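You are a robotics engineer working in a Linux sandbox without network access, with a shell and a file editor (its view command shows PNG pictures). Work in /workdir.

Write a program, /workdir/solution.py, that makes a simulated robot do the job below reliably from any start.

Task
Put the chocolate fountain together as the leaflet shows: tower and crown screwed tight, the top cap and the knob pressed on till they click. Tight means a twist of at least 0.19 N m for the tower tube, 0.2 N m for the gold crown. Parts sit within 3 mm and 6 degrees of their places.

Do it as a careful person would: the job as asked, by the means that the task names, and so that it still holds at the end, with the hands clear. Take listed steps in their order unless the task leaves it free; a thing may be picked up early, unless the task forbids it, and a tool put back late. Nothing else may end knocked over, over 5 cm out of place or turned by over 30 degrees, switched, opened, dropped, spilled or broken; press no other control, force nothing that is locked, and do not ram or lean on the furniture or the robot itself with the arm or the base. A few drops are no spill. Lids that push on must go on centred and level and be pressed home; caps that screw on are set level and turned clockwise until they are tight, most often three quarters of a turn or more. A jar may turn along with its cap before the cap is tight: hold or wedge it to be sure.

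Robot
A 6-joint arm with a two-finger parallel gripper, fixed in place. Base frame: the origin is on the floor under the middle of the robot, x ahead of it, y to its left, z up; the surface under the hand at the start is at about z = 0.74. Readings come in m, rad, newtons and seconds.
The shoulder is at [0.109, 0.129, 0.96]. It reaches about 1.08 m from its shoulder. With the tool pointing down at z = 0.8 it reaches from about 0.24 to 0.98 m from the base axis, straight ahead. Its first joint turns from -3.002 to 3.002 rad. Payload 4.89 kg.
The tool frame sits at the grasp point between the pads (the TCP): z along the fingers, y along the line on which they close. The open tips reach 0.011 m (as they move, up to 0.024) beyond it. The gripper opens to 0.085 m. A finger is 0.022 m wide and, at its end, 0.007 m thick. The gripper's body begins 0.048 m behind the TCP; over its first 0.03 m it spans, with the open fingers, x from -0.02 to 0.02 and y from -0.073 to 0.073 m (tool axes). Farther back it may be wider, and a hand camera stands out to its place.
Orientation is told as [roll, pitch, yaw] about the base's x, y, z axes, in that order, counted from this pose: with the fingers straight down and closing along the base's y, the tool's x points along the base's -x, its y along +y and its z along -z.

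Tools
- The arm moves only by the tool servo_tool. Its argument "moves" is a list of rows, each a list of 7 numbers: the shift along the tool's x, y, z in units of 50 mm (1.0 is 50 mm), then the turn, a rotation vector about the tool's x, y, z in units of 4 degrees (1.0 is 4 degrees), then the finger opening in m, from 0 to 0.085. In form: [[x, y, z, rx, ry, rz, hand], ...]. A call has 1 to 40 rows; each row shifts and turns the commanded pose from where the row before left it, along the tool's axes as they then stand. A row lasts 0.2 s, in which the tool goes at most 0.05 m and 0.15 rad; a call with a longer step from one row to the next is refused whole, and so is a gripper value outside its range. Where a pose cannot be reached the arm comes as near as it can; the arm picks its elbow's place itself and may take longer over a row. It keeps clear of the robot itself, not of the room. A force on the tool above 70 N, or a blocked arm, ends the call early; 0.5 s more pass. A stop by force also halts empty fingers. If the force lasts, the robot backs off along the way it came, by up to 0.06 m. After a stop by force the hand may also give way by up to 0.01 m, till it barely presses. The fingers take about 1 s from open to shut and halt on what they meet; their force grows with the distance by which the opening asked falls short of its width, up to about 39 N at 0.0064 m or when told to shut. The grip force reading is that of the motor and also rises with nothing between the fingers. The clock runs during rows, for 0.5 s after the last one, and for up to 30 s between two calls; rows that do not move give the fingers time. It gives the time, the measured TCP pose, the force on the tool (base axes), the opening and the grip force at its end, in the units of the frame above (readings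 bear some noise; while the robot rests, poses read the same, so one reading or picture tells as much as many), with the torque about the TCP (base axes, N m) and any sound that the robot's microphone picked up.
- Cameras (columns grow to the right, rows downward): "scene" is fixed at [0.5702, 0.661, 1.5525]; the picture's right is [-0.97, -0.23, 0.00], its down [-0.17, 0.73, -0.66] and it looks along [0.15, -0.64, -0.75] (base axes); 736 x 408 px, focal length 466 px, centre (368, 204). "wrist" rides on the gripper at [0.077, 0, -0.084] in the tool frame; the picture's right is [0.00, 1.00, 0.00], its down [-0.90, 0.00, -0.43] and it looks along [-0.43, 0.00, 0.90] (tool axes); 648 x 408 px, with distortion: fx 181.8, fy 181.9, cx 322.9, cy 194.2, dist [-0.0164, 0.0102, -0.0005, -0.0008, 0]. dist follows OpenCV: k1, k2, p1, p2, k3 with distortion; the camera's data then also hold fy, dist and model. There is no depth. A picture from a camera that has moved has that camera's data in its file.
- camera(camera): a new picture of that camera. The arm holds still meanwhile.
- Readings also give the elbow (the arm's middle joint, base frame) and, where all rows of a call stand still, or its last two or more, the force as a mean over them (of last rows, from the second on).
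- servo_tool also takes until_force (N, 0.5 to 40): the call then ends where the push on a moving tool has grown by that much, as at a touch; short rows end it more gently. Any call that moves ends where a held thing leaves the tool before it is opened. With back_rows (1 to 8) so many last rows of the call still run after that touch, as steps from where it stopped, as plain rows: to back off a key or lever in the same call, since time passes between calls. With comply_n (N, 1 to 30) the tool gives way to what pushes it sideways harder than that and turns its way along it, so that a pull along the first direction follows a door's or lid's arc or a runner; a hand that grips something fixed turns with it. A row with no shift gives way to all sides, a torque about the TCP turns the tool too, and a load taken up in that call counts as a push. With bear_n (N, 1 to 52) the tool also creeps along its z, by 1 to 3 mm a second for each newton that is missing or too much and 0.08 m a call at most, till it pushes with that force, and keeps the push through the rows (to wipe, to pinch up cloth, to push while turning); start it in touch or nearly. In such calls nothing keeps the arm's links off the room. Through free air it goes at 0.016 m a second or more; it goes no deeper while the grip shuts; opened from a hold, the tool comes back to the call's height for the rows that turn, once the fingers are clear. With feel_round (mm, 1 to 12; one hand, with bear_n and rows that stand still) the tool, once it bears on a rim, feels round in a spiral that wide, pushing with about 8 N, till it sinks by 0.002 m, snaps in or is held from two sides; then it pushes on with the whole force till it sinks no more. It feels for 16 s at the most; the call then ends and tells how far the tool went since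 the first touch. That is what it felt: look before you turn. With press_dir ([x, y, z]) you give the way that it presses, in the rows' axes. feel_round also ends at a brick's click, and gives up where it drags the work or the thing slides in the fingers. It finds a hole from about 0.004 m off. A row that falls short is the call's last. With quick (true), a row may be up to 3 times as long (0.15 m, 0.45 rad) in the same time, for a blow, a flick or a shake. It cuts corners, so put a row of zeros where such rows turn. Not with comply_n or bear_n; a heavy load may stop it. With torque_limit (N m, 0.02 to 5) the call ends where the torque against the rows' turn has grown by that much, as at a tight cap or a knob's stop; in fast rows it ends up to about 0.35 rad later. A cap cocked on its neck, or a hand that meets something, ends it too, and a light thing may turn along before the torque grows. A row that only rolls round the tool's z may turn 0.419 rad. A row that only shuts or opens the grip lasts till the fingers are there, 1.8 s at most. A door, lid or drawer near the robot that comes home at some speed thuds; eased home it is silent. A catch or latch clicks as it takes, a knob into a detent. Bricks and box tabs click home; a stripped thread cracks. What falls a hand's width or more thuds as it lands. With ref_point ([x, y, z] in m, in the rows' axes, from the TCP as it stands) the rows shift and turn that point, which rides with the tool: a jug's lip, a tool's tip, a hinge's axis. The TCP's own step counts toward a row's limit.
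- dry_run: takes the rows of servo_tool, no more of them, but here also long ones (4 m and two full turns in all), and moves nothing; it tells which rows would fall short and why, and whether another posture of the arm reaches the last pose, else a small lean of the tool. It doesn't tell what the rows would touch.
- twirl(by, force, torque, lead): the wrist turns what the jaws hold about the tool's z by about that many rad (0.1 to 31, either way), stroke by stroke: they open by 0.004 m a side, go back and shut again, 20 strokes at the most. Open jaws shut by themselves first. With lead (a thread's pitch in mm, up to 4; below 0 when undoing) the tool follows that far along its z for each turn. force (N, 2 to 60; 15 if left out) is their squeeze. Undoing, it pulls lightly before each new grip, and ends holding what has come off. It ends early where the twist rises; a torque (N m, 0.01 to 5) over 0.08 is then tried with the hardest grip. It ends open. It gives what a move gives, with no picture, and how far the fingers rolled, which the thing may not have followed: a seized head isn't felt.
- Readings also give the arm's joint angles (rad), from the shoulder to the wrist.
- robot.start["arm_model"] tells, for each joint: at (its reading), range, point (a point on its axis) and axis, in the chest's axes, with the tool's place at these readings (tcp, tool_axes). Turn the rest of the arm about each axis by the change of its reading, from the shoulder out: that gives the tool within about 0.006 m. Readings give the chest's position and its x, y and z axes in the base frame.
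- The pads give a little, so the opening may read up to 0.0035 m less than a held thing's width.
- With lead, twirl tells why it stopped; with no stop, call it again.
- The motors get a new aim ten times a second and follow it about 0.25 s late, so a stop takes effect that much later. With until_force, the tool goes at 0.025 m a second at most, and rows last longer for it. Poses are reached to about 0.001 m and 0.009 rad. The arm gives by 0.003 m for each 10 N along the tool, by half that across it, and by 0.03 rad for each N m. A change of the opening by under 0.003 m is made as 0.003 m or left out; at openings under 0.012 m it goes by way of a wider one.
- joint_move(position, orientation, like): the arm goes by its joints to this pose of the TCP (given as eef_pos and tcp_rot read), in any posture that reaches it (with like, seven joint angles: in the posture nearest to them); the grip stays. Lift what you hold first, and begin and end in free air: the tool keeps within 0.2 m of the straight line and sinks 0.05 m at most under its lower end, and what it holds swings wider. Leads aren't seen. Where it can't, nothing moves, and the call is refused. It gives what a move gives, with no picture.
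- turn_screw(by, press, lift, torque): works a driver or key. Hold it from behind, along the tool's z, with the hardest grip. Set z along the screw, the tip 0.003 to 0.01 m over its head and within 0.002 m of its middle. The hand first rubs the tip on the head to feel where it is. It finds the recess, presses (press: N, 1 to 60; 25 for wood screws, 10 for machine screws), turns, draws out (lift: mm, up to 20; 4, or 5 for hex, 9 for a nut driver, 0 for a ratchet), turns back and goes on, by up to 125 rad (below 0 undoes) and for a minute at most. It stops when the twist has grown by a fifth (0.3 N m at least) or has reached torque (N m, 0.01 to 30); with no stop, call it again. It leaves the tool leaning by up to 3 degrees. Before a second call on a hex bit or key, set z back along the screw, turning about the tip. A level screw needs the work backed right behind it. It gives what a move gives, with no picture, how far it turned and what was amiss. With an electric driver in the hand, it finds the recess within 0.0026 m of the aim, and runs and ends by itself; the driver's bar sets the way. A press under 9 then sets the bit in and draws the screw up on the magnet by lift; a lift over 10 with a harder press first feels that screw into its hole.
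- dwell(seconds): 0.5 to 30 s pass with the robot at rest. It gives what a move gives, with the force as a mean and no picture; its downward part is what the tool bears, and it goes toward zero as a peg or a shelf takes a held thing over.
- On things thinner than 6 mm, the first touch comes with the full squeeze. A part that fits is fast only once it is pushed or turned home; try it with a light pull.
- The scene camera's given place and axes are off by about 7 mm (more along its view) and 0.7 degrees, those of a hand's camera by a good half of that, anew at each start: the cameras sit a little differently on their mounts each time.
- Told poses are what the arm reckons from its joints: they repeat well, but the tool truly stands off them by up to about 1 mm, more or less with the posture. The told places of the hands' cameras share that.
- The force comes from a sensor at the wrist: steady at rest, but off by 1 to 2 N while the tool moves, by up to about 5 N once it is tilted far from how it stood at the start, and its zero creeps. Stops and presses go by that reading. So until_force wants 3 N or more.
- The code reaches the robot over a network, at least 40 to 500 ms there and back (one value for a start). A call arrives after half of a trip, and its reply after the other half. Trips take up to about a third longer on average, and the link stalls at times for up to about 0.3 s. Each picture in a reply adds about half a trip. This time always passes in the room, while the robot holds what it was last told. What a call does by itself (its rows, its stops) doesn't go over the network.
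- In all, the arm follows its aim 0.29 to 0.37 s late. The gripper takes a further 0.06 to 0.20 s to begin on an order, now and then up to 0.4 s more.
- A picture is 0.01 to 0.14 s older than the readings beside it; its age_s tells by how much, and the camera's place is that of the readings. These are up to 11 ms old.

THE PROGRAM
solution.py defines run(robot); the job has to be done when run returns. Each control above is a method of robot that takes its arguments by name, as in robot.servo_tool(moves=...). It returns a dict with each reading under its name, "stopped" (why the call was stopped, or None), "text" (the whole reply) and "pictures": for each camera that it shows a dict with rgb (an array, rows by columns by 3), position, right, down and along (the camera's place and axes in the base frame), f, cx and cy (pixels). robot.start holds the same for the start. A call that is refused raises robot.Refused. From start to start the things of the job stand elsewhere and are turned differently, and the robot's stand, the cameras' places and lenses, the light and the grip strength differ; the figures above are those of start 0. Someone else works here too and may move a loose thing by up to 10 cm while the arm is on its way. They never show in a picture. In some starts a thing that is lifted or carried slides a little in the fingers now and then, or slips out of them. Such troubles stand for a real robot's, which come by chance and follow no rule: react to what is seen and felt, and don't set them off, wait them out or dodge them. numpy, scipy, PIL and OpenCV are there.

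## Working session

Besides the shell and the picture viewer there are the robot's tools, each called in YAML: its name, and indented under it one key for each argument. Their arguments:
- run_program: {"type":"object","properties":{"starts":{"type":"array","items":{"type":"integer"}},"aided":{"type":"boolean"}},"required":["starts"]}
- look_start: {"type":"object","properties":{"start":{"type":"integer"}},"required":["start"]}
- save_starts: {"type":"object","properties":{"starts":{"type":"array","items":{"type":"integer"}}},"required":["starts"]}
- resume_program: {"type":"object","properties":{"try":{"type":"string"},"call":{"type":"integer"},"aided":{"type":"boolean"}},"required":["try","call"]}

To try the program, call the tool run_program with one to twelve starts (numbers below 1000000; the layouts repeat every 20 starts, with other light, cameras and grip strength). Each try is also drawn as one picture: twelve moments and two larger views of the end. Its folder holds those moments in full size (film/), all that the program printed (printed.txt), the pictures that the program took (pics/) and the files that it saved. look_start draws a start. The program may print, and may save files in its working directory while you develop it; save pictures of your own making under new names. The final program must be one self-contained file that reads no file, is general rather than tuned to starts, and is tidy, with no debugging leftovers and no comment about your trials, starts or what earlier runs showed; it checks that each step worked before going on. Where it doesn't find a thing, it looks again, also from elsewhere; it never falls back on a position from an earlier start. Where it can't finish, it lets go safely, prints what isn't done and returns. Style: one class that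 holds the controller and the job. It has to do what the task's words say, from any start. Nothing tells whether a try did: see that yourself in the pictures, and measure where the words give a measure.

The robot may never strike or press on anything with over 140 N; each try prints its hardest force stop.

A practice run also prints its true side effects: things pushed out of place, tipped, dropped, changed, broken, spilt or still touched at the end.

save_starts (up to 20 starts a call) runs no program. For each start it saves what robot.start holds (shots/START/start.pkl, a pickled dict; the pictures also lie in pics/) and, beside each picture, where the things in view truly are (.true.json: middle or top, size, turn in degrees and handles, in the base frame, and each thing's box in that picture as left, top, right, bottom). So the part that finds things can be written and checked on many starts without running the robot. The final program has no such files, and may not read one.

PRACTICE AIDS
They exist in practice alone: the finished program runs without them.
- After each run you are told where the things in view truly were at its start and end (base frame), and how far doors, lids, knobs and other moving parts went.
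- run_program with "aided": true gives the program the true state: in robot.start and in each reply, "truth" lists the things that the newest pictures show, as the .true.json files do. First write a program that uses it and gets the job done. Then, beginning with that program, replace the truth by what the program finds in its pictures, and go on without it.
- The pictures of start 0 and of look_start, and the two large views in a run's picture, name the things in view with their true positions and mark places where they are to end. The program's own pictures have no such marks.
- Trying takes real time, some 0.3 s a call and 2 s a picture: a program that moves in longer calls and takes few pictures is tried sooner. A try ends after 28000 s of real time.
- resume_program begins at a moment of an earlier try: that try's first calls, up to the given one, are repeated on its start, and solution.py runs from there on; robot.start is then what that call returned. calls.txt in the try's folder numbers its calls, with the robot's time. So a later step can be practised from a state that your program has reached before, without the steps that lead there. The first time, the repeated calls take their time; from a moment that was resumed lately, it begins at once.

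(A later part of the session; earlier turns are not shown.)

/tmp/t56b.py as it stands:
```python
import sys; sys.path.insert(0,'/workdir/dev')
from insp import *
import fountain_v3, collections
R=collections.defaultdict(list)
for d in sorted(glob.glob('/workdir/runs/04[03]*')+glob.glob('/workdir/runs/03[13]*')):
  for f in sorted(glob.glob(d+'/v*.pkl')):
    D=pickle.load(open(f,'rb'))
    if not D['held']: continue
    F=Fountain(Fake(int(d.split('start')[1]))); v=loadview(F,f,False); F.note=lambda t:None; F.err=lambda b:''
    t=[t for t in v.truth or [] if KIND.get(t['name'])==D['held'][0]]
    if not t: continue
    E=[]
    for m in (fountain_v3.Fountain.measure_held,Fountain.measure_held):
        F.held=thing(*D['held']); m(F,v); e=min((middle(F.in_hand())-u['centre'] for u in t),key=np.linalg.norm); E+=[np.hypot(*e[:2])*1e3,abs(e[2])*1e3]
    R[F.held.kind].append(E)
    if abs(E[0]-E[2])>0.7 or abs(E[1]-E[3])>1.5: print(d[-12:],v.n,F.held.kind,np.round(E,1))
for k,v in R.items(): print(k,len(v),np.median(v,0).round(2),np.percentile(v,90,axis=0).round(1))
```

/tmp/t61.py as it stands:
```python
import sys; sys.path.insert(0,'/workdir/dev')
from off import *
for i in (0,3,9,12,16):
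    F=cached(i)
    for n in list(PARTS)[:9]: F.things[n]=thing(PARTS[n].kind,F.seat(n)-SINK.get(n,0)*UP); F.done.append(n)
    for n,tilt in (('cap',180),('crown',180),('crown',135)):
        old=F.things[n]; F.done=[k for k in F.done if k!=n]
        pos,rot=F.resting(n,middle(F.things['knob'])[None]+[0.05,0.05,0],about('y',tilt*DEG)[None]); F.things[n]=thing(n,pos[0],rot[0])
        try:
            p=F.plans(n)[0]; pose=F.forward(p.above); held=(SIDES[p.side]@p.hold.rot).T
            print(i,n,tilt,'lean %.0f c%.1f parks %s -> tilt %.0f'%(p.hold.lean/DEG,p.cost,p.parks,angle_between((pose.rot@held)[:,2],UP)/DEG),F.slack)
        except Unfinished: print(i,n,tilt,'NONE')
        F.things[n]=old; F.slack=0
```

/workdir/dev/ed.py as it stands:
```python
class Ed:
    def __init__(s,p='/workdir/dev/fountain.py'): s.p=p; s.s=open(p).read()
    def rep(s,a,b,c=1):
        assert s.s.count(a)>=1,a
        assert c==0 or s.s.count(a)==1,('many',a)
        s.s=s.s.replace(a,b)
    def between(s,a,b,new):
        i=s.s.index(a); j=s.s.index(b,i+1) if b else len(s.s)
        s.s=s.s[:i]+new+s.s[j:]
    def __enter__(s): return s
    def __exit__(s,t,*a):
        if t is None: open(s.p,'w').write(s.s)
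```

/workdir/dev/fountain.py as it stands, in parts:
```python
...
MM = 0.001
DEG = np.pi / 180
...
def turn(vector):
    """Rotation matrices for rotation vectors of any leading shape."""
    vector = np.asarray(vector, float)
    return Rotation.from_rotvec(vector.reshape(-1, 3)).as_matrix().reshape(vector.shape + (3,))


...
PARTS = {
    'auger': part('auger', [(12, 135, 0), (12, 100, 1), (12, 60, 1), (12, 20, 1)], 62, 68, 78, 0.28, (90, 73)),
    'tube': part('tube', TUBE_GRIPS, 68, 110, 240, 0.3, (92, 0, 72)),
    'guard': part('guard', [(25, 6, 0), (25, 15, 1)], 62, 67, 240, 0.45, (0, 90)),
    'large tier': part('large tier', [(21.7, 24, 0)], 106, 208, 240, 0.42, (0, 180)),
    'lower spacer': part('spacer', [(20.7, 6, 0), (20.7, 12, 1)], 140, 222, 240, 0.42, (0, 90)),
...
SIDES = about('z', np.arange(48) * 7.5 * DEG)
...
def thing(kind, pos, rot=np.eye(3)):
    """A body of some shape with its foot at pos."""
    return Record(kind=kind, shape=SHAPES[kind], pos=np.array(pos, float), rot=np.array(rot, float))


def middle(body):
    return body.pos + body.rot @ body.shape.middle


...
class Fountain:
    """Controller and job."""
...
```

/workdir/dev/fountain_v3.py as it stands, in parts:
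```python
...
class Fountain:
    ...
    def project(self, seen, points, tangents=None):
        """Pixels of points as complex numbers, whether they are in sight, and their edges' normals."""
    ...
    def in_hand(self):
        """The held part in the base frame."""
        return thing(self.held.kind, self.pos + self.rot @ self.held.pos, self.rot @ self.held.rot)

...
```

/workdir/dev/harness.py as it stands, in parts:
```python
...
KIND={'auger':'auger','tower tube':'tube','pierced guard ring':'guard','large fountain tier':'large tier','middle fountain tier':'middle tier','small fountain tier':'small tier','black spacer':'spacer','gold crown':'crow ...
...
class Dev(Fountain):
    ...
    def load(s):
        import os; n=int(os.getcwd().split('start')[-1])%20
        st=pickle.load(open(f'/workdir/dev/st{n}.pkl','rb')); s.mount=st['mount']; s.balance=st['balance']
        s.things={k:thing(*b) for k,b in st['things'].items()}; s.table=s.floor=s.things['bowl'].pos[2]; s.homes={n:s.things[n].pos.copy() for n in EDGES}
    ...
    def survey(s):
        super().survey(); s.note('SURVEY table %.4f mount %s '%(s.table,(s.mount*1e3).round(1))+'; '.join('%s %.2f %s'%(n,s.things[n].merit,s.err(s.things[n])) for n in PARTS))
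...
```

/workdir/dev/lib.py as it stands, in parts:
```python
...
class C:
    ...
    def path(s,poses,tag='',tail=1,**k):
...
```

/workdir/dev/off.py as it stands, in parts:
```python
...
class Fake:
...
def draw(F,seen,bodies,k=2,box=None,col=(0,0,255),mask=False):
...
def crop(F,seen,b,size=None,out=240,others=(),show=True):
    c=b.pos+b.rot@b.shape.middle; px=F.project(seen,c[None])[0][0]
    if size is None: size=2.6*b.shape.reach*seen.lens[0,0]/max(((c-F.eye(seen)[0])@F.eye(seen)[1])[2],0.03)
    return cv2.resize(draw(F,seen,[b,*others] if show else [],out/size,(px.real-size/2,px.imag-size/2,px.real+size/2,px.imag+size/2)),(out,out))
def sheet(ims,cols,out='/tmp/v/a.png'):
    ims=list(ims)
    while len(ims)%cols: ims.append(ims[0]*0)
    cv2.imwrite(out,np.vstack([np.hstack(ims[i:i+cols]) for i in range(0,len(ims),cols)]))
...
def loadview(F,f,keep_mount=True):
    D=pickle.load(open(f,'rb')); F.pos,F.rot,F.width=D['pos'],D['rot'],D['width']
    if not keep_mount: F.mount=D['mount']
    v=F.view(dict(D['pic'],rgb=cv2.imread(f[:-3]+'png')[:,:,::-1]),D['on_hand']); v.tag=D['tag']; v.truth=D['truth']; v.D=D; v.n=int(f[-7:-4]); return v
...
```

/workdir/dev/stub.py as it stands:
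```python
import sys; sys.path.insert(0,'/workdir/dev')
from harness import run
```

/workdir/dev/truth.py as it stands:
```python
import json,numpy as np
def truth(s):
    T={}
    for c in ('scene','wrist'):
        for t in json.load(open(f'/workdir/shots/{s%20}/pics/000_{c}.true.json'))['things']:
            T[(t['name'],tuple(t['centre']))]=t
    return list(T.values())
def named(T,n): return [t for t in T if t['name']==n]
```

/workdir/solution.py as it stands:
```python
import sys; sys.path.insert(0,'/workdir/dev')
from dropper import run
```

```bash
cd /workdir && PYTHONPATH=dev python3 - <<'E'
from ed import Ed
with Ed() as e:
    e.between('''        tilts = [(0, 0)] + ([] if 'tier' in name''','''        turns = np.concatenate([SIDES[::3]''','''        tipped = [] if 'tier' in name else [(50, 1), (120, 15)] if name == 'cap' else [(90, 4)]
        tilts = [(0, 0)] + [(way * tilt, cost) for tilt, cost in tipped for way in (1, -1)]
''')
E
sed -i "s/for n,tilt in (('cap',180),('crown',180),('crown',135))/for n,tilt in (('cap',180),('cap',120))/" /tmp/t61.py; python3 /tmp/t61.py; for r in 040_start100 044_start129 044_start137; do python3 - $r <<'E'
import sys; sys.path.insert(0,'/workdir/dev')
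from off import *
import harness
d='/workdir/runs/'+sys.argv[1]; F=Fountain(Fake(int(d.split('start')[1])))
D=pickle.load(open(d+'/v013.pkl','rb')); F.mount=D['mount']; F.balance=D['balance']
V=[loadview(F,d+'/v%03d.pkl'%i) for i in range(1,14)]
F.things={k:thing(*b) for k,b in D['things'].items()}
F.find_base=lambda:V[:5]; F.overview=lambda:V[5:]; F.note=print; t=time.time(); F.survey(); F.truth=[t for v in V for t in v.truth]
print('%.0fs'%(time.time()-t),'; '.join('%s %.2f %.0f'%(n,F.things[n].merit,min(np.linalg.norm(middle(F.things[n])-t['centre']) for t in F.truth if KIND.get(t['name'])==PARTS[n].kind)*1e3) for n in PARTS))
E
done
```

```text
0 cap 180 lean -112 c25.5 parks True -> tilt 120 0.004
0 cap 120 lean -98 c9.7 parks True -> tilt 50 0
3 cap 180 lean -120 c26.9 parks True -> tilt 120 0.004
3 cap 120 lean 120 c12.2 parks True -> tilt 50 0
9 cap 180 lean -112 c25.1 parks True -> tilt 120 0.004
9 cap 120 lean -75 c7.2 parks True -> tilt 50 0
12 cap 180 lean -128 c28.0 parks True -> tilt 120 0.004
12 cap 120 lean -128 c27.0 parks True -> tilt 120 0
16 cap 180 lean -120 c27.4 parks True -> tilt 120 0.004
16 cap 120 lean 112 c11.8 parks True -> tilt 50 0
33s auger 0.58 1; tube 0.46 2; guard 0.75 1; large tier 0.43 2; lower spacer 0.86 1; middle tier 0.65 2; upper spacer 0.76 1; small tier 0.55 1; crown 0.77 1; cap 0.72 1; knob 0.62 0
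34s auger 0.56 1; tube 0.43 1; guard 0.79 1; large tier 0.56 2; lower spacer 0.82 1; middle tier 0.78 1; upper spacer 0.80 1; small tier 0.42 2; crown 0.63 1; cap 0.68 0; knob 0.48 1
37s auger 0.56 1; tube 0.45 0; guard 0.72 1; large tier 0.62 1; lower spacer 0.83 1; middle tier 0.65 1; upper spacer 0.78 1; small tier 0.40 1; crown 0.72 1; cap 0.69 1; knob 0.49 1
```

```bash
cd /workdir && cp dev/stub.py solution.py; awk 'length>120' dev/fountain.py | grep -v "self.note"
```

```text
(no output)
```

run_program:
  starts: [140,141,142,143,144,145,146,147,148,149,150,151]
  aided: true

```text
start 140: the program ran to its end; ended at 653 s after 337 calls; force stops 0; side effects: none; picture: runs/045_start140/film.png
truly, at the start (base frame, m): fountain base middle [0.774, -0.048, 0.789], turned -90.0 degrees; auger middle [0.85, 0.145, 0.837], turned -86.0 degrees; pierced guard ring middle [0.778, 0.14, 0.761], turned -86.0 degrees; large fountain tier middle [0.851, 0.307, 0.764], turned -27.0 degrees; black spacer middle [0.704, 0.126, 0.759], turned -111.0 degrees; middle fountain tier middle [0.853, -0.378, 0.764], turned 61.0 degrees; black spacer middle [0.689, -0.178, 0.757], turned 92.0 degrees; small fountain tier middle [0.711, 0.251, 0.765], turned -86.0 degrees; tower tube middle [0.902, -0.195, 0.765], turned 56.0 degrees; gold crown middle [0.778, -0.214, 0.761], turned -90.0 degrees; white top cap middle [0.743, -0.334, 0.761], turned -4.0 degrees; red knob middle [0.716, -0.403, 0.749], turned -166.0 degrees
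truly, at the end (base frame, m): fountain base middle [0.774, -0.048, 0.789], turned -91.0 degrees; large fountain tier middle [0.803, -0.048, 0.863], turned -61.0 degrees; middle fountain tier middle [0.803, -0.048, 0.905], turned 79.0 degrees; small fountain tier middle [0.804, -0.048, 0.947], turned -112.0 degrees; gold crown middle [0.804, -0.048, 0.977], turned 94.0 degrees; white top cap middle [0.804, -0.048, 0.997], turned 17.0 degrees; red knob middle [0.676, -0.047, 0.78], turned -76.0 degrees; blue tier board middle [0.785, 0.216, 0.751], turned -86.0 degrees; blue peg board middle [0.79, -0.276, 0.752], turned -90.0 degrees
done 11 t 652.3

start 141: the program ran to its end; ended at 580 s after 341 calls; force stops 0; side effects: none; picture: runs/045_start141/film.png
truly, at the start (base frame, m): fountain base middle [0.37, -0.643, 0.789], turned -131.0 degrees; auger middle [0.55, -0.589, 0.837], turned -139.0 degrees; pierced guard ring middle [0.506, -0.547, 0.761], turned -68.0 degrees; large fountain tier middle [0.726, -0.502, 0.762], turned -55.0 degrees; black spacer middle [0.578, -0.437, 0.759], turned -70.0 degrees; middle fountain tier middle [0.228, -0.887, 0.765], turned -135.0 degrees; black spacer middle [0.212, -0.688, 0.758], turned 49.0 degrees; small fountain tier middle [0.551, -0.334, 0.762], turned -167.0 degrees; tower tube middle [0.308, -0.823, 0.834], turned -135.0 degrees; gold crown middle [0.257, -0.772, 0.761], turned -135.0 degrees; white top cap middle [0.167, -0.819, 0.761], turned 149.0 degrees; red knob middle [0.09, -0.863, 0.749], turned 136.0 degrees
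truly, at the end (base frame, m): fountain base middle [0.37, -0.643, 0.789], turned -131.0 degrees; large fountain tier middle [0.392, -0.663, 0.863], turned -84.0 degrees; middle fountain tier middle [0.392, -0.663, 0.905], turned -126.0 degrees; small fountain tier middle [0.392, -0.663, 0.947], turned 163.0 degrees; gold crown middle [0.392, -0.663, 0.977], turned 46.0 degrees; white top cap middle [0.392, -0.663, 0.997], turned 169.0 degrees; red knob middle [0.295, -0.579, 0.78], turned -173.0 degrees; blue tier board middle [0.568, -0.495, 0.751], turned -139.0 degrees
done 11 t 580.0

start 142: the program ran to its end; ended at 731 s after 328 calls; force stops 0; side effects: none; picture: runs/045_start142/film.png
truly, at the start (base frame, m): fountain base middle [0.75, -0.256, 0.789], turned -87.0 degrees; auger middle [0.86, -0.055, 0.837], turned -77.0 degrees; pierced guard ring middle [0.79, -0.072, 0.761], turned -77.0 degrees; large fountain tier middle [0.839, 0.102, 0.764], turned 29.0 degrees; black spacer middle [0.686, -0.063, 0.759], turned -160.0 degrees; middle fountain tier middle [0.843, -0.507, 0.765], turned -91.0 degrees; black spacer middle [0.682, -0.406, 0.758], turned 177.0 degrees; small fountain tier middle [0.685, 0.064, 0.765], turned 151.0 degrees; tower tube middle [0.899, -0.378, 0.765], turned 89.0 degrees; gold crown middle [0.785, -0.404, 0.761], turned -91.0 degrees; white top cap middle [0.736, -0.47, 0.761], turned -91.0 degrees; red knob middle [0.744, -0.598, 0.749], turned -179.0 degrees; blue peg board middle [0.796, -0.466, 0.752], turned -91.0 degrees
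truly, at the end (base frame, m): fountain base middle [0.75, -0.256, 0.789], turned -87.0 degrees; large fountain tier middle [0.78, -0.254, 0.863], turned -15.0 degrees; middle fountain tier middle [0.78, -0.254, 0.905], turned -83.0 degrees; small fountain tier middle [0.78, -0.254, 0.947], turned 122.0 degrees; gold crown middle [0.78, -0.254, 0.977], turned 91.0 degrees; white top cap middle [0.78, -0.254, 0.997], turned -80.0 degrees; red knob middle [0.652, -0.262, 0.78], turned -154.0 degrees; blue peg board middle [0.796, -0.466, 0.752], turned -91.0 degrees; blue tier board middle [0.785, 0.004, 0.751], turned -77.0 degrees
done 11 t 729.9

start 143: the program ran to its end; ended at 590 s after 332 calls; force stops 0; side effects: none; picture: runs/045_start143/film.png
truly, at the start (base frame, m): fountain base middle [0.722, -0.205, 0.789], turned -95.0 degrees; auger middle [0.792, -0.031, 0.837], turned -83.0 degrees; pierced guard ring middle [0.721, -0.04, 0.761], turned -83.0 degrees; large fountain tier middle [0.788, 0.098, 0.765], turned 109.0 degrees; black spacer middle [0.859, -0.05, 0.756], turned 14.0 degrees; middle fountain tier middle [0.788, -0.466, 0.765], turned -90.0 degrees; black spacer middle [0.859, -0.365, 0.757], turned 170.0 degrees; small fountain tier middle [0.631, 0.067, 0.765], turned 152.0 degrees; tower tube middle [0.8, -0.364, 0.834], turned -90.0 degrees; gold crown middle [0.728, -0.364, 0.761], turned -90.0 degrees; white top cap middle [0.657, -0.439, 0.761], turned -78.0 degrees; red knob middle [0.75, -0.554, 0.749], turned -56.0 degrees; blue tier board middle [0.724, 0.036, 0.751], turned -83.0 degrees
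truly, at the end (base frame, m): fountain base middle [0.722, -0.205, 0.789], turned -95.0 degrees; large fountain tier middle [0.752, -0.207, 0.863], turned 78.0 degrees; middle fountain tier middle [0.751, -0.208, 0.905], turned -81.0 degrees; small fountain tier middle [0.751, -0.208, 0.947], turned 131.0 degrees; gold crown middle [0.751, -0.207, 0.977], turned 93.0 degrees; white top cap middle [0.751, -0.207, 0.997], turned -60.0 degrees; red knob middle [0.624, -0.197, 0.78], turned 14.0 degrees; blue tier board middle [0.724, 0.036, 0.751], turned -83.0 degrees; fountain leaflet middle [1.005, -0.251, 0.873], turned -87.0 degrees
done 11 t 589.7

start 144: the program ran to its end; ended at 684 s after 350 calls; force stops 0; side effects: none; picture: runs/045_start144/film.png
truly, at the start (base frame, m): fountain base middle [0.331, -0.678, 0.789], turned -133.0 degrees; auger middle [0.529, -0.614, 0.837], turned -132.0 degrees; pierced guard ring middle [0.452, -0.562, 0.761], turned -48.0 degrees; large fountain tier middle [0.653, -0.501, 0.763], turned -104.0 degrees; black spacer middle [0.409, -0.497, 0.759], turned -13.0 degrees; middle fountain tier middle [0.146, -0.983, 0.763], turned -77.0 degrees; black spacer middle [0.154, -0.731, 0.758], turned -109.0 degrees; small fountain tier middle [0.49, -0.393, 0.765], turned 164.0 degrees; tower tube middle [0.318, -0.911, 0.763], turned -69.0 degrees; gold crown middle [0.042, -0.832, 0.758], turned -136.0 degrees; white top cap middle [0.197, -0.869, 0.761], turned 123.0 degrees; red knob middle [0.108, -0.808, 0.757], turned -124.0 degrees; blue peg board middle [0.187, -0.86, 0.752], turned -135.0 degrees
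truly, at the end (base frame, m): fountain base middle [0.331, -0.678, 0.789], turned -133.0 degrees; large fountain tier middle [0.354, -0.698, 0.863], turned -133.0 degrees; middle fountain tier middle [0.354, -0.698, 0.905], turned -53.0 degrees; small fountain tier middle [0.353, -0.699, 0.947], turned 143.0 degrees; gold crown middle [0.353, -0.698, 0.977], turned 63.0 degrees; white top cap middle [0.353, -0.698, 0.997], turned 133.0 degrees; red knob middle [0.26, -0.611, 0.78], turned -107.0 degrees; blue peg board middle [0.187, -0.86, 0.752], turned -135.0 degrees
done 11 t 683.8

start 145: the program ran to its end; ended at 674 s after 350 calls; force stops 0; side effects: none; picture: runs/045_start145/film.png
truly, at the start (base frame, m): fountain base middle [0.474, -0.615, 0.789], turned -135.0 degrees; auger middle [0.661, -0.563, 0.837], turned -137.0 degrees; pierced guard ring middle [0.612, -0.51, 0.761], turned -137.0 degrees; large fountain tier middle [0.787, -0.432, 0.765], turned -50.0 degrees; black spacer middle [0.51, -0.44, 0.756], turned -84.0 degrees; middle fountain tier middle [0.338, -0.899, 0.764], turned 129.0 degrees; black spacer middle [0.314, -0.646, 0.756], turned 19.0 degrees; small fountain tier middle [0.639, -0.349, 0.765], turned 104.0 degrees; tower tube middle [0.415, -0.788, 0.834], turned -135.0 degrees; gold crown middle [0.364, -0.737, 0.761], turned -135.0 degrees; white top cap middle [0.176, -0.796, 0.757], turned 152.0 degrees; red knob middle [0.258, -0.796, 0.757], turned -168.0 degrees
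truly, at the end (base frame, m): fountain base middle [0.474, -0.615, 0.789], turned -135.0 degrees; auger middle [0.495, -0.637, 0.891], turned -135.0 degrees; pierced guard ring middle [0.495, -0.637, 0.815], turned -155.0 degrees; large fountain tier middle [0.496, -0.637, 0.863], turned -82.0 degrees; middle fountain tier middle [0.495, -0.637, 0.905], turned 142.0 degrees; small fountain tier middle [0.495, -0.636, 0.947], turned 79.0 degrees; gold crown middle [0.495, -0.636, 0.977], turned 49.0 degrees; white top cap middle [0.495, -0.636, 0.997], turned -176.0 degrees; red knob middle [0.405, -0.546, 0.78], turned -139.0 degrees; blue peg board middle [0.328, -0.789, 0.752], turned -135.0 degrees; fountain leaflet middle [0.662, -0.844, 0.873], turned -134.0 degrees
slipped small tier
done 11 t 673.3

start 146: the program ran to its end; ended at 951 s after 583 calls; force stops 0; side effects: none; picture: runs/045_start146/film.png
truly, at the start (base frame, m): fountain base middle [0.77, -0.1, 0.789], turned -90.0 degrees; auger middle [0.85, 0.061, 0.837], turned -90.0 degrees; pierced guard ring middle [0.778, 0.061, 0.761], turned -90.0 degrees; large fountain tier middle [0.865, 0.193, 0.765], turned 45.0 degrees; black spacer middle [0.922, 0.036, 0.756], turned -95.0 degrees; middle fountain tier middle [0.807, -0.425, 0.765], turned -92.0 degrees; black spacer middle [0.9, -0.246, 0.756], turned -117.0 degrees; small fountain tier middle [0.703, 0.18, 0.765], turned 37.0 degrees; tower tube middle [0.687, -0.269, 0.767], turned -113.0 degrees; gold crown middle [0.785, -0.248, 0.761], turned 86.0 degrees; white top cap middle [0.718, -0.338, 0.761], turned -91.0 degrees; red knob middle [0.687, -0.412, 0.757], turned -64.0 degrees
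truly, at the end (base frame, m): fountain base middle [0.77, -0.1, 0.789], turned -90.0 degrees; pierced guard ring middle [0.801, -0.1, 0.815], turned -83.0 degrees; large fountain tier middle [0.801, -0.1, 0.863], turned 22.0 degrees; middle fountain tier middle [0.8, -0.1, 0.905], turned -71.0 degrees; small fountain tier middle [0.801, -0.1, 0.947], turned 14.0 degrees; gold crown middle [0.8, -0.1, 0.977], turned -93.0 degrees; white top cap middle [0.8, -0.1, 0.997], turned -69.0 degrees; red knob middle [0.672, -0.1, 0.78], turned -50.0 degrees; blue peg board middle [0.778, -0.334, 0.752], turned -91.0 degrees
done 11 t 950.7

start 147: the program ran to its end; ended at 719 s after 381 calls; force stops 0; side effects: none; picture: runs/045_start147/film.png
truly, at the start (base frame, m): fountain base middle [0.403, -0.615, 0.789], turned -135.0 degrees; auger middle [0.591, -0.544, 0.837], turned -130.0 degrees; pierced guard ring middle [0.536, -0.498, 0.761], turned -130.0 degrees; large fountain tier middle [0.681, -0.433, 0.765], turned 38.0 degrees; black spacer middle [0.429, -0.446, 0.756], turned -140.0 degrees; middle fountain tier middle [0.263, -0.851, 0.765], turned -135.0 degrees; black spacer middle [0.242, -0.642, 0.756], turned 140.0 degrees; small fountain tier middle [0.501, -0.357, 0.764], turned -12.0 degrees; tower tube middle [0.403, -0.761, 0.76], turned 40.0 degrees; gold crown middle [0.293, -0.737, 0.761], turned -135.0 degrees; white top cap middle [0.225, -0.759, 0.761], turned -12.0 degrees; red knob middle [0.141, -0.787, 0.757], turned 70.0 degrees; blue tier board middle [0.593, -0.448, 0.751], turned -130.0 degrees
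truly, at the end (base frame, m): fountain base middle [0.403, -0.615, 0.789], turned -135.0 degrees; auger middle [0.424, -0.636, 0.891], turned -135.0 degrees; large fountain tier middle [0.424, -0.636, 0.863], turned 20.0 degrees; middle fountain tier middle [0.425, -0.636, 0.905], turned -122.0 degrees; small fountain tier middle [0.424, -0.636, 0.947], turned -25.0 degrees; gold crown middle [0.424, -0.636, 0.977], turned 51.0 degrees; white top cap middle [0.424, -0.636, 0.997], turned 3.0 degrees; red knob middle [0.334, -0.546, 0.78], turned 80.0 degrees; blue peg board middle [0.258, -0.789, 0.752], turned -135.0 degrees; fountain leaflet middle [0.594, -0.858, 0.873], turned -131.0 degrees
slipped large tier
slipped small tier
slipped small tier
done 11 t 718.2

start 148: the program ran to its end; ended at 776 s after 341 calls; force stops 0; side effects: none; picture: runs/045_start148/film.png
truly, at the start (base frame, m): fountain base middle [0.489, -0.509, 0.789], turned -135.0 degrees; auger middle [0.691, -0.439, 0.837], turned -140.0 degrees; pierced guard ring middle [0.645, -0.384, 0.761], turned -140.0 degrees; large fountain tier middle [0.797, -0.342, 0.765], turned 43.0 degrees; black spacer middle [0.595, -0.333, 0.759], turned 89.0 degrees; middle fountain tier middle [0.301, -0.803, 0.762], turned -46.0 degrees; black spacer middle [0.353, -0.587, 0.759], turned -135.0 degrees; small fountain tier middle [0.681, -0.217, 0.765], turned -22.0 degrees; tower tube middle [0.528, -0.739, 0.759], turned -53.0 degrees; gold crown middle [0.401, -0.635, 0.761], turned -135.0 degrees; white top cap middle [0.298, -0.652, 0.761], turned 176.0 degrees; red knob middle [0.374, -0.73, 0.757], turned -54.0 degrees; blue peg board middle [0.366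, -0.687, 0.752], turned -135.0 degrees
truly, at the end (base frame, m): fountain base middle [0.489, -0.508, 0.789], turned -135.0 degrees; large fountain tier middle [0.51, -0.53, 0.863], turned 13.0 degrees; middle fountain tier middle [0.51, -0.53, 0.905], turned -25.0 degrees; small fountain tier middle [0.51, -0.529, 0.947], turned -53.0 degrees; gold crown middle [0.51, -0.529, 0.977], turned 46.0 degrees; white top cap middle [0.51, -0.529, 0.997], turned -161.0 degrees; red knob middle [0.42, -0.439, 0.78], turned 28.0 degrees; blue peg board middle [0.366, -0.687, 0.752], turned -135.0 degrees
done 11 t 774.7

start 149: the program ran to its end; ended at 640 s after 331 calls; force stops 0; side effects: none; picture: runs/045_start149/film.png
truly, at the start (base frame, m): fountain base middle [0.449, -0.511, 0.789], turned -134.0 degrees; auger middle [0.609, -0.452, 0.837], turned -135.0 degrees; pierced guard ring middle [0.59, -0.333, 0.761], turned 160.0 degrees; large fountain tier middle [0.76, -0.302, 0.763], turned -53.0 degrees; black spacer middle [0.537, -0.261, 0.758], turned -159.0 degrees; middle fountain tier middle [0.299, -0.745, 0.765], turned -135.0 degrees; black spacer middle [0.147, -0.659, 0.756], turned -147.0 degrees; small fountain tier middle [0.646, -0.205, 0.763], turned -1.0 degrees; tower tube middle [0.407, -0.703, 0.767], turned -123.0 degrees; gold crown middle [0.328, -0.631, 0.761], turned -135.0 degrees; white top cap middle [0.23, -0.663, 0.761], turned 60.0 degrees; red knob middle [0.173, -0.715, 0.755], turned 89.0 degrees; blue peg board middle [0.293, -0.683, 0.752], turned -135.0 degrees
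truly, at the end (base frame, m): fountain base middle [0.449, -0.511, 0.789], turned -134.0 degrees; large fountain tier middle [0.471, -0.531, 0.863], turned -84.0 degrees; middle fountain tier middle [0.47, -0.532, 0.905], turned -122.0 degrees; small fountain tier middle [0.47, -0.531, 0.947], turned -39.0 degrees; gold crown middle [0.47, -0.531, 0.977], turned 52.0 degrees; white top cap middle [0.47, -0.531, 0.997], turned 84.0 degrees; red knob middle [0.378, -0.443, 0.78], turned 138.0 degrees; blue tier board middle [0.62, -0.356, 0.751], turned -135.0 degrees; fountain leaflet middle [0.609, -0.752, 0.873], turned -142.0 degrees
done 11 t 639.9

start 150: the program ran to its end; ended at 648 s after 358 calls; force stops 0; side effects: none; picture: runs/045_start150/film.png
truly, at the start (base frame, m): fountain base middle [0.62, 0.343, 0.789], turned -43.0 degrees; auger middle [0.6, 0.544, 0.837], turned -43.0 degrees; pierced guard ring middle [0.551, 0.492, 0.761], turned -43.0 degrees; large fountain tier middle [0.446, 0.692, 0.763], turned -100.0 degrees; black spacer middle [0.497, 0.435, 0.759], turned 146.0 degrees; middle fountain tier middle [0.897, 0.212, 0.765], turned -177.0 degrees; black spacer middle [0.724, 0.21, 0.759], turned -45.0 degrees; small fountain tier middle [0.422, 0.508, 0.765], turned 51.0 degrees; tower tube middle [0.823, 0.309, 0.834], turned -45.0 degrees; gold crown middle [0.772, 0.258, 0.761], turned -45.0 degrees; white top cap middle [0.766, 0.144, 0.761], turned -19.0 degrees; red knob middle [0.837, 0.074, 0.753], turned -26.0 degrees; blue peg board middle [0.824, 0.222, 0.752], turned -45.0 degrees
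truly, at the end (base frame, m): fountain base middle [0.62, 0.343, 0.789], turned -43.0 degrees; large fountain tier middle [0.64, 0.365, 0.863], turned -127.0 degrees; middle fountain tier middle [0.641, 0.365, 0.905], turned -162.0 degrees; small fountain tier middle [0.639, 0.365, 0.947], turned 31.0 degrees; gold crown middle [0.64, 0.365, 0.977], turned 138.0 degrees; white top cap middle [0.64, 0.365, 0.997], turned 0.0 degrees; red knob middle [0.552, 0.272, 0.78], turned -7.0 degrees; blue tier board middle [0.505, 0.552, 0.751], turned -43.0 degrees
slipped small tier
done 11 t 648.1

start 151: the program ran to its end; ended at 947 s after 436 calls; force stops 0; side effects: none; picture: runs/045_start151/film.png
truly, at the start (base frame, m): fountain base middle [0.875, -0.253, 0.789], turned 92.0 degrees; auger middle [0.75, -0.427, 0.837], turned 89.0 degrees; pierced guard ring middle [0.873, -0.428, 0.761], turned 71.0 degrees; large fountain tier middle [0.698, -0.606, 0.762], turned -123.0 degrees; black spacer middle [0.692, -0.399, 0.756], turned 172.0 degrees; middle fountain tier middle [0.74, 0.005, 0.765], turned 91.0 degrees; black spacer middle [0.919, 0.049, 0.759], turned 78.0 degrees; small fountain tier middle [0.938, -0.533, 0.764], turned 3.0 degrees; tower tube middle [0.639, -0.113, 0.76], turned 2.0 degrees; gold crown middle [0.806, -0.095, 0.761], turned 84.0 degrees; white top cap middle [0.831, -0.014, 0.761], turned 62.0 degrees; red knob middle [0.83, 0.103, 0.749], turned -35.0 degrees; fountain leaflet middle [0.531, -0.253, 0.873], turned 94.0 degrees
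truly, at the end (base frame, m): fountain base middle [0.87, -0.248, 0.789], turned 93.0 degrees; large fountain tier middle [0.84, -0.249, 0.863], turned -98.0 degrees; middle fountain tier middle [0.84, -0.25, 0.905], turned 77.0 degrees; small fountain tier middle [0.841, -0.25, 0.947], turned 12.0 degrees; gold crown middle [0.84, -0.249, 0.977], turned -120.0 degrees; white top cap middle [0.84, -0.249, 0.997], turned 51.0 degrees; red knob middle [0.968, -0.243, 0.78], turned -128.0 degrees; fountain leaflet middle [0.532, -0.254, 0.873], turned 94.0 degrees; blue peg board middle [0.81, -0.024, 0.752], turned 90.0 degrees; blue tier board middle [0.809, -0.504, 0.751], turned 89.0 degrees
done 11 t 946.5
```

```bash
cd /workdir; python3 dev/scan.py 045 | cut -c1-170 | grep -v "short.*poke" | head -120; grep -c poke runs/045*/log.txt
```

```text
== 045_start140
== 045_start141
 324 kept 0.64 err [ 0.2 -0.5  1.7] tilt 1.8/0 slid 0.64 x0.00 err [ 0.2 -0.5  1.7] tilt 1.8/0 middle tier
 502 screwed True by 2.9 crown
 540 pin 0.37 [ 0.2 -1.1 -1.1]
== 045_start142
  survey tube 0.32 -7.6 -0.6 -0.4
 145 picked lean -98 w 0.0327 fall 43 c9.8 slack 0 tube
== 045_start143
 334 kept 0.70 err [-1.7 -0.1  0.9] tilt 0.2/0 slid 0.70 x0.00 err [-1.7 -0.1  0.9] tilt 0.2/0 middle tier
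 413 confirm 0.29 at -1, high 0.35 at 7 small tier
 419 CROWN v55 inspect S0.80 trust 1.92 err [-0.7  0.2  1.7] tilt 0.7/0
 436 kept 0.55 err [-1.2  0.7  1.8] tilt 0.3/0 slid 0.55 x0.00 err [-1.2  0.7  1.8] tilt 0.3/0 crown
 551 pin 0.42 [ 0.5 -0.3 -1. ]
== 045_start144
 140 kept 0.28 err [4.6 8.5 2.7] tilt 0.1/6 slid 0.57 x0.93 err [-0.3 -0.9 -7.7] tilt 5.1/6 tube
 599 screwed True by 7.1 crown
== 045_start145
 128 kept 0.58 err [0.1 0.4 0.2] tilt 0.1/0 slid 0.67 x1.00 err [ 0.1 -0.1 -0.4] tilt 0.6/0 tube
 426 > pick small tier p[0.6392, -0.3488, 0.827] F[-0.2, 0.2, -0.2] w0.0028 ['stopped in row 3: the held thing left the tool; the commanded pose is now the measured one']
 426 SLIPPED small tier at [-99. 306.  58.]
 476 standoff 0.07 of 0.84 crown
 476 NOT PICKED lean 0 w 0.0784 fall 0 c0.2 slack 0
== 045_start146
 252 kept 0.32 err [-0.4 -0.6 15.6] tilt 0.1/1 slid 0.53 x0.95 err [ 1.7 -1.5 16.3] tilt 2.3/1 guard
 380 kept 0.52 err [ 2.3 -1.7 12.8] tilt 2.4/0 slid 0.52 x0.00 err [ 2.3 -1.7 12.8] tilt 2.4/0 guard
 392 FOLLOW BASE 0.57 [ 0.2  0.2 -0. ]
 523 PARK guard
 526 kept 0.08 err [ 1.8 -0.3 10.7] tilt 2.9/2 slid 0.53 x0.75 err [ 3.  -0.2  2.9] tilt 5.5/2 guard
 533 NOT PUT ON
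== 045_start147
 289 > pick large tier p[0.6739, -0.4335, 0.8464] F[-1.4, -1.2, -0.8] w0.0292 ['stopped in row 4: the held thing left the tool; the commanded pose is now the measured one
 289 SLIPPED large tier at [ 39. 324.  75.]
 352 kept 0.75 err [-1.8 -1.8 -1.2] tilt 3.0/4 slid 0.75 x0.00 err [-1.8 -1.8 -1.2] tilt 3.0/4 lower spacer
 457 > carry small tier p[0.4683, -0.4697, 0.861] F[0.1, 0.0, 0.5] w0.004 ['stopped in row 5: the held thing left the tool; the commanded pose is now the measured one']
 457 SLIPPED small tier at [-82. 150.  92.]
 487 > carry small tier p[0.4683, -0.4741, 0.862] F[-0.6, -0.7, 0.3] w0.0044 ['stopped in row 3: the held thing left the tool; the commanded pose is now the measured one'
 487 SLIPPED small tier at [-83. 147.  93.]
 702 kept 0.54 err [-1.7  0.  -1. ] tilt 2.0/5 slid 0.54 x0.00 err [-1.7  0.  -1. ] tilt 2.0/5 knob
== 045_start148
 671 screwed True by 3.9 crown
== 045_start149
== 045_start150
 417 > carry small tier p[0.5177, 0.4572, 0.9374] F[-0.5, 0.3, -0.9] w0.0 ['stopped in row 7: the held thing left the tool; the commanded pose is now the measured one']
 417 SLIPPED small tier at [-16. 153. 167.]
 622 kept 0.45 err [-1.8 -1.1  2.5] tilt 3.0/6 slid 0.45 x0.00 err [-1.8 -1.1  2.5] tilt 3.0/6 knob
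== 045_start151
 257 picked lean -15 w 0.0508 fall 0 c1.0 PARKS slack 0 guard
 257 PARK guard
 482 FOLLOW LEAFLET 0.38 [-6.9 -5.5 -2.4]
 504 TOW leaflet by [ 0.021 -0.319  0.   ] of [ 0.021 -0.319  0.   ] w 0.0028 F [-0.2  1.2 -0.8]
 512 FOLLOW LEAFLET 0.56 [-4.7 -8.2 -0.3]
 567 NOT PICKED lean -7 w 0.0780 fall 0 c0.4 slack 0
 778 FOLLOW BASE 0.55 [-0.1 -0.1  0. ]
 796 TOW bowl by [-0.072  0.022 -0.001] of [-0.076  0.025  0.   ] w 0.0064 F [18.  -4.6 -0.5]
 815 FOLLOW BASE 0.60 [2.8 0.1 0. ]
 844 kept 0.53 err [0.7 0.2 1.9] tilt 0.4/1 slid 0.53 x0.00 err [0.7 0.2 1.9] tilt 0.4/1 knob
 873 FOLLOW BASE 0.58 [-0.1  0.   0. ]
 891 TOW bowl by [ 0.065 -0.021 -0.003] of [ 0.069 -0.023  0.   ] w 0.0068 F [-13.3   4.1  -6.9]
 908 FOLLOW BASE 0.56 [-1.2  2.7  0. ]
 914 FOLLOW LEAFLET 0.59 [-3.  -1.4  2.9]
 937 TOW leaflet by [-0.02   0.319  0.   ] of [-0.021  0.319  0.   ] w 0.0028 F [ 0.1 -0.4  0.9]
 944 FOLLOW LEAFLET 0.47 [-5.1 -9.1 -0.9]
runs/045_start140/log.txt:0
runs/045_start141/log.txt:1
runs/045_start142/log.txt:0
runs/045_start143/log.txt:6
runs/045_start144/log.txt:2
runs/045_start145/log.txt:0
runs/045_start146/log.txt:73
runs/045_start147/log.txt:4
runs/045_start148/log.txt:0
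runs/045_start149/log.txt:0
runs/045_start150/log.txt:5
runs/045_start151/log.txt:0
```

```bash
cd /workdir && sed -n '/SMALL TIER/,/CROWN/p' runs/045_start147/log.txt | cut -c1-200; echo; sed -n '/GUARD/,/LARGE/p' runs/045_start146/log.txt | cut -c1-200 | awk '!/poke/ || n++%8==0'; grep poke runs/045_start1{41,43,44,47,50}/log.txt | cut -c15-
```

```text
 440 SMALL TIER v53 inspect S0.60 trust 1.44 err [-0.  -0.8 -1.1] tilt 9.8/10
 444 standoff 0.74 of 0.60
 455 picked lean 0 w 0.0432 fall 0 c0.4 slack 0
 457 > carry small tier p[0.4683, -0.4697, 0.861] F[0.1, 0.0, 0.5] w0.004 ['stopped in row 5: the held thing left the tool; the commanded pose is now the measured one']
 457 SLIPPED small tier at [-82. 150.  92.]
 465 SMALL TIER v56 inspect S0.11 trust 0.03 err [ -8.7 -59.5  -9.1] tilt 13.5/0
 471 SMALL TIER v58 inspect S0.72 trust 1.73 err [-0.2 -0.3 -0.5] tilt 0.3/0
 474 standoff 0.73 of 0.72
 485 picked lean 0 w 0.0424 fall 0 c0.2 slack 0
 487 > carry small tier p[0.4683, -0.4741, 0.862] F[-0.6, -0.7, 0.3] w0.0044 ['stopped in row 3: the held thing left the tool; the commanded pose is now the measured one']
 487 SLIPPED small tier at [-83. 147.  93.]
 496 SMALL TIER v61 inspect S0.18 trust 0.02 err [-16.  -47.9   7. ] tilt 47.9/0
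 502 SMALL TIER v63 inspect S0.77 trust 1.82 err [-0.1 -0.6 -1.4] tilt 0.5/0
 506 standoff 0.67 of 0.77
 517 picked lean 7 w 0.0424 fall 0 c0.4 slack 0
 521 kept 0.66 err [ 0.  -0.  -0.5] tilt 0.8/1 slid 0.66 x0.00 err [ 0.  -0.  -0.5] tilt 0.8/1
 521 bowl 0.59 n 125 moved [ 0.3  0.4 -0.7]
 532 confirm 0.34 at -1, high 0.37 at 5
 539 CROWN v68 inspect S0.81 trust 1.92 err [-0.4  0.3 -0.1] tilt 1.6/0

 230 GUARD v25 inspect S0.81 trust 1.79 err [ 0.4 -0.3  0.8] tilt 0.1/0
 237 standoff 0.72 of 0.81
 248 picked lean -45 w 0.0496 fall 0 c1.7 slack 0
 252 kept 0.32 err [-0.4 -0.6 15.6] tilt 0.1/1 slid 0.53 x0.95 err [ 1.7 -1.5 16.3] tilt 2.3/1
 252 bowl 0.60 n 121 moved [-0.2  0.5  0.6]
 263 guard short 16.4 poke [0. 0.]
 290 guard short 13.0 poke [2.8 1.6]
 317 guard short 11.4 poke [-0.  -3.2]
 343 guard short 13.1 poke [-1.8  4.4]
 370 guard short 11.2 poke [ 1.8 -4.4]
 380 kept 0.52 err [ 2.3 -1.7 12.8] tilt 2.4/0 slid 0.52 x0.00 err [ 2.3 -1.7 12.8] tilt 2.4/0
 392 FOLLOW BASE 0.57 [ 0.2  0.2 -0. ]
 423 guard short 11.9 poke [-0.8 -1.4]
 450 guard short 14.6 poke [-3.2  0. ]
 477 guard short 12.2 poke [3.4 3.4]
 503 guard short 13.9 poke [-3.4 -3.4]
 523 PARK guard
 526 kept 0.08 err [ 1.8 -0.3 10.7] tilt 2.9/2 slid 0.53 x0.75 err [ 3.  -0.2  2.9] tilt 5.5/2
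 533 NOT PUT ON
 540 GUARD v34 inspect S0.78 trust 1.73 err [ 0.9 -0.7  0.7] tilt 0.7/0
 545 standoff 0.56 of 0.78
 555 picked lean -45 w 0.0504 fall 0 c1.4 slack 0
 559 kept 0.59 err [-0.3 -0.2  0.5] tilt 1.0/1 slid 0.59 x0.00 err [-0.3 -0.2  0.5] tilt 1.0/1
 559 bowl 0.55 n 124 moved [-0.2  0.6  0.2]
 574 confirm 0.47 at 1, high 0.21 at 4
 579 LARGE TIER v39 inspect S0.80 trust 1.90 err [ 0.3 -0.7  0.3] tilt 0.4/0
141/log.txt: 567 knob short 4.7 poke [0. 0.]
143/log.txt: 303 lower spacer short 57.5 poke [0. 0.]
143/log.txt: 370 upper spacer short 50.6 poke [0. 0.]
143/log.txt: 375 upper spacer short 4.0 poke [1.6 0. ]
143/log.txt: 376 upper spacer short -0.7 poke [1.6 0. ]
143/log.txt: 578 knob short 6.4 poke [0. 0.]
143/log.txt: 581 knob short -1.8 poke [1.6 0. ]
144/log.txt: 152 tube short -5.3 poke [0. 0.]
144/log.txt: 357 lower spacer short 31.2 poke [0. 0.]
147/log.txt: 360 lower spacer short 12.9 poke [0. 0.]
147/log.txt: 362 lower spacer short 12.1 poke [0. 0.]
147/log.txt: 395 middle tier short 2.1 poke [0. 0.]
147/log.txt: 707 knob short 5.9 poke [0. 0.]
150/log.txt: 627 knob short 7.3 poke [0. 0.]
150/log.txt: 630 knob short 8.9 poke [1.6 0. ]
150/log.txt: 633 knob short 8.9 poke [0.8 1.4]
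150/log.txt: 636 knob short 6.9 poke [-0.8  1.4]
150/log.txt: 639 knob short 1.2 poke [-1.6  0. ]
```

```bash
cd /workdir && cp dev/fountain.py dev/fountain_v3.py && PYTHONPATH=dev python3 - <<'E'
from ed import Ed
with Ed() as e:
    e.between('''        slides = np.arange(-8, 41, 2) if long''','''        straight = max(''','''        slips = np.array(list(product(np.arange(-9, 10, 1.5) * MM, np.arange(-8, 41 if long else 23, 2) * MM, angles)))
        ways = np.cross(known.rot[:, 2], self.rot[:, 1]), -known.rot[:, 2]
        pinch, twist = self.pos + 0.01 * self.rot[:, 2], turn(slips[:, 2:] * self.rot[:, 1])
        pos, rot = pinch + twist @ (known.pos - pinch) + slips[:, :2] @ ways, twist @ known.rot
        chances = np.exp(-np.square(slips / [0.02, 0.06 if long else 0.04, 30 * DEG]).sum(1))
''')
E
sed -i "s#glob.glob('/workdir/runs/04\[03\]\*')#glob.glob('/workdir/runs/04[0345]*')#" /tmp/t56b.py; sed -i "s/if abs(E\[0\]-E\[2\])>0.7 or abs(E\[1\]-E\[3\])>1.5:/if abs(E[0]-E[2])>0.7 or abs(E[1]-E[3])>1.5 or max(E[2:])>2.6:/" /tmp/t56b.py; time python3 /tmp/t56b.py
```

```text
/031_start31 80 crown [4.8 1.6 4.8 1.6]
040_start107 37 spacer [0.1 1.8 3.3 9.2]
043_start120 20 auger [ 2.2 24.9  2.2 24.9]
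043_start121 47 auger [0.6 6.9 0.6 6.9]
043_start121 60 tube [16.8 23.5 16.8 23.5]
043_start121 61 tube [21.3 36.9 21.3 36.9]
043_start122 22 auger [0.7 5.2 0.7 5.2]
043_start123 39 auger [ 1.1 10.8  1.1 10.8]
043_start127 22 auger [0.7 8.7 0.7 8.7]
043_start127 33 tube [4.9 0.6 4.9 0.6]
044_start133 110 crown [ 2.2 13.2  2.2 13.2]
045_start144 22 tube [0.9 7.7 0.9 7.7]
045_start146 27 guard [ 2.3 16.3  0.9  0.1]
045_start146 28 guard [ 2.9 12.8  0.8  1.4]
045_start146 29 guard [7.8 5.7 3.2 3. ]
045_start146 30 guard [6.4 4.2 0.1 1.6]
045_start146 31 guard [6.8 5.  0.3 1.3]
045_start146 32 guard [3.1 2.9 0.9 0.8]
auger 46 [0.65 0.55 0.65 0.55] [1.3 3.4 1.3 3.4]
tube 47 [0.9  0.72 0.9  0.72] [1.7 1.3 1.7 1.3]
guard 52 [0.74 0.69 0.71 0.67] [2.3 2.8 1.3 1.4]
large tier 39 [0.65 0.59 0.65 0.59] [1.4 1.2 1.4 1.2]
spacer 73 [0.6  0.39 0.62 0.39] [1.2 1.1 1.4 1.1]
middle tier 35 [0.69 0.89 0.69 0.89] [1.2 1.7 1.2 1.7]
small tier 35 [0.69 0.47 0.69 0.47] [1.1 1.1 1.1 1.1]
crown 33 [0.68 0.47 0.68 0.47] [1.2 1.5 1.2 1.4]
cap 33 [0.59 0.4  0.59 0.4 ] [1.4 1.3 1.3 1.2]
knob 30 [0.8  0.56 0.8  0.56] [1.7 1.3 1.7 1.3]
real	1m0.496s
user	0m58.337s
sys	0m1.837s
```

```bash
cd /workdir && cat > /tmp/t59.py <<'E'
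import sys; sys.path.insert(0,'/workdir/dev')
from insp import *
import fountain_v3
ims=[]
for d,n in (('040_start107',37),('045_start144',22)):
    f='/workdir/runs/'+d+'/v%03d.pkl'%n; D=pickle.load(open(f,'rb'))
    F=Fountain(Fake(int(d[-3:]))); v=loadview(F,f,False); F.note=print; F.err=lambda b:((b.pos-b0.pos)@F.rot*1e3).round(1)
    F.held=thing(*D['held']); b0=F.in_hand(); B=[[]]
    for m in (fountain_v3.Fountain.measure_held,Fountain.measure_held):
        F.held=thing(*D['held']); m(F,v); B.append([F.in_hand()])
    ims+=[crop(F,v,b0,size=130 if n==37 else 300,out=400,show=False)]+[cv2.resize(draw(F,v,b,400/s,(p.real-s/2,p.imag-s/2,p.real+s/2,p.imag+s/2)),(400,400)) for b in B[1:] for p in [F.project(v,middle(b0)[None])[0][0]] for s in [130 if n==37 else 300]]
sheet(ims,3)
E
python3 /tmp/t59.py
```

```text
kept 0.37 [-0.9 -0.1 -0.6] slid 0.46 x0.97 [ 3.2 -0.2  2.4]
kept 0.37 [-0.9 -0.1 -0.6] slid 0.53 x0.98 [-4.9 -0.2  6.4]
kept 0.28 [-0.6 -0.1  0.1] slid 0.57 x0.93 [ 2.3 -0.  20.5]
kept 0.28 [-0.6 -0.1  0.1] slid 0.57 x0.93 [ 2.3 -0.  20.5]
```

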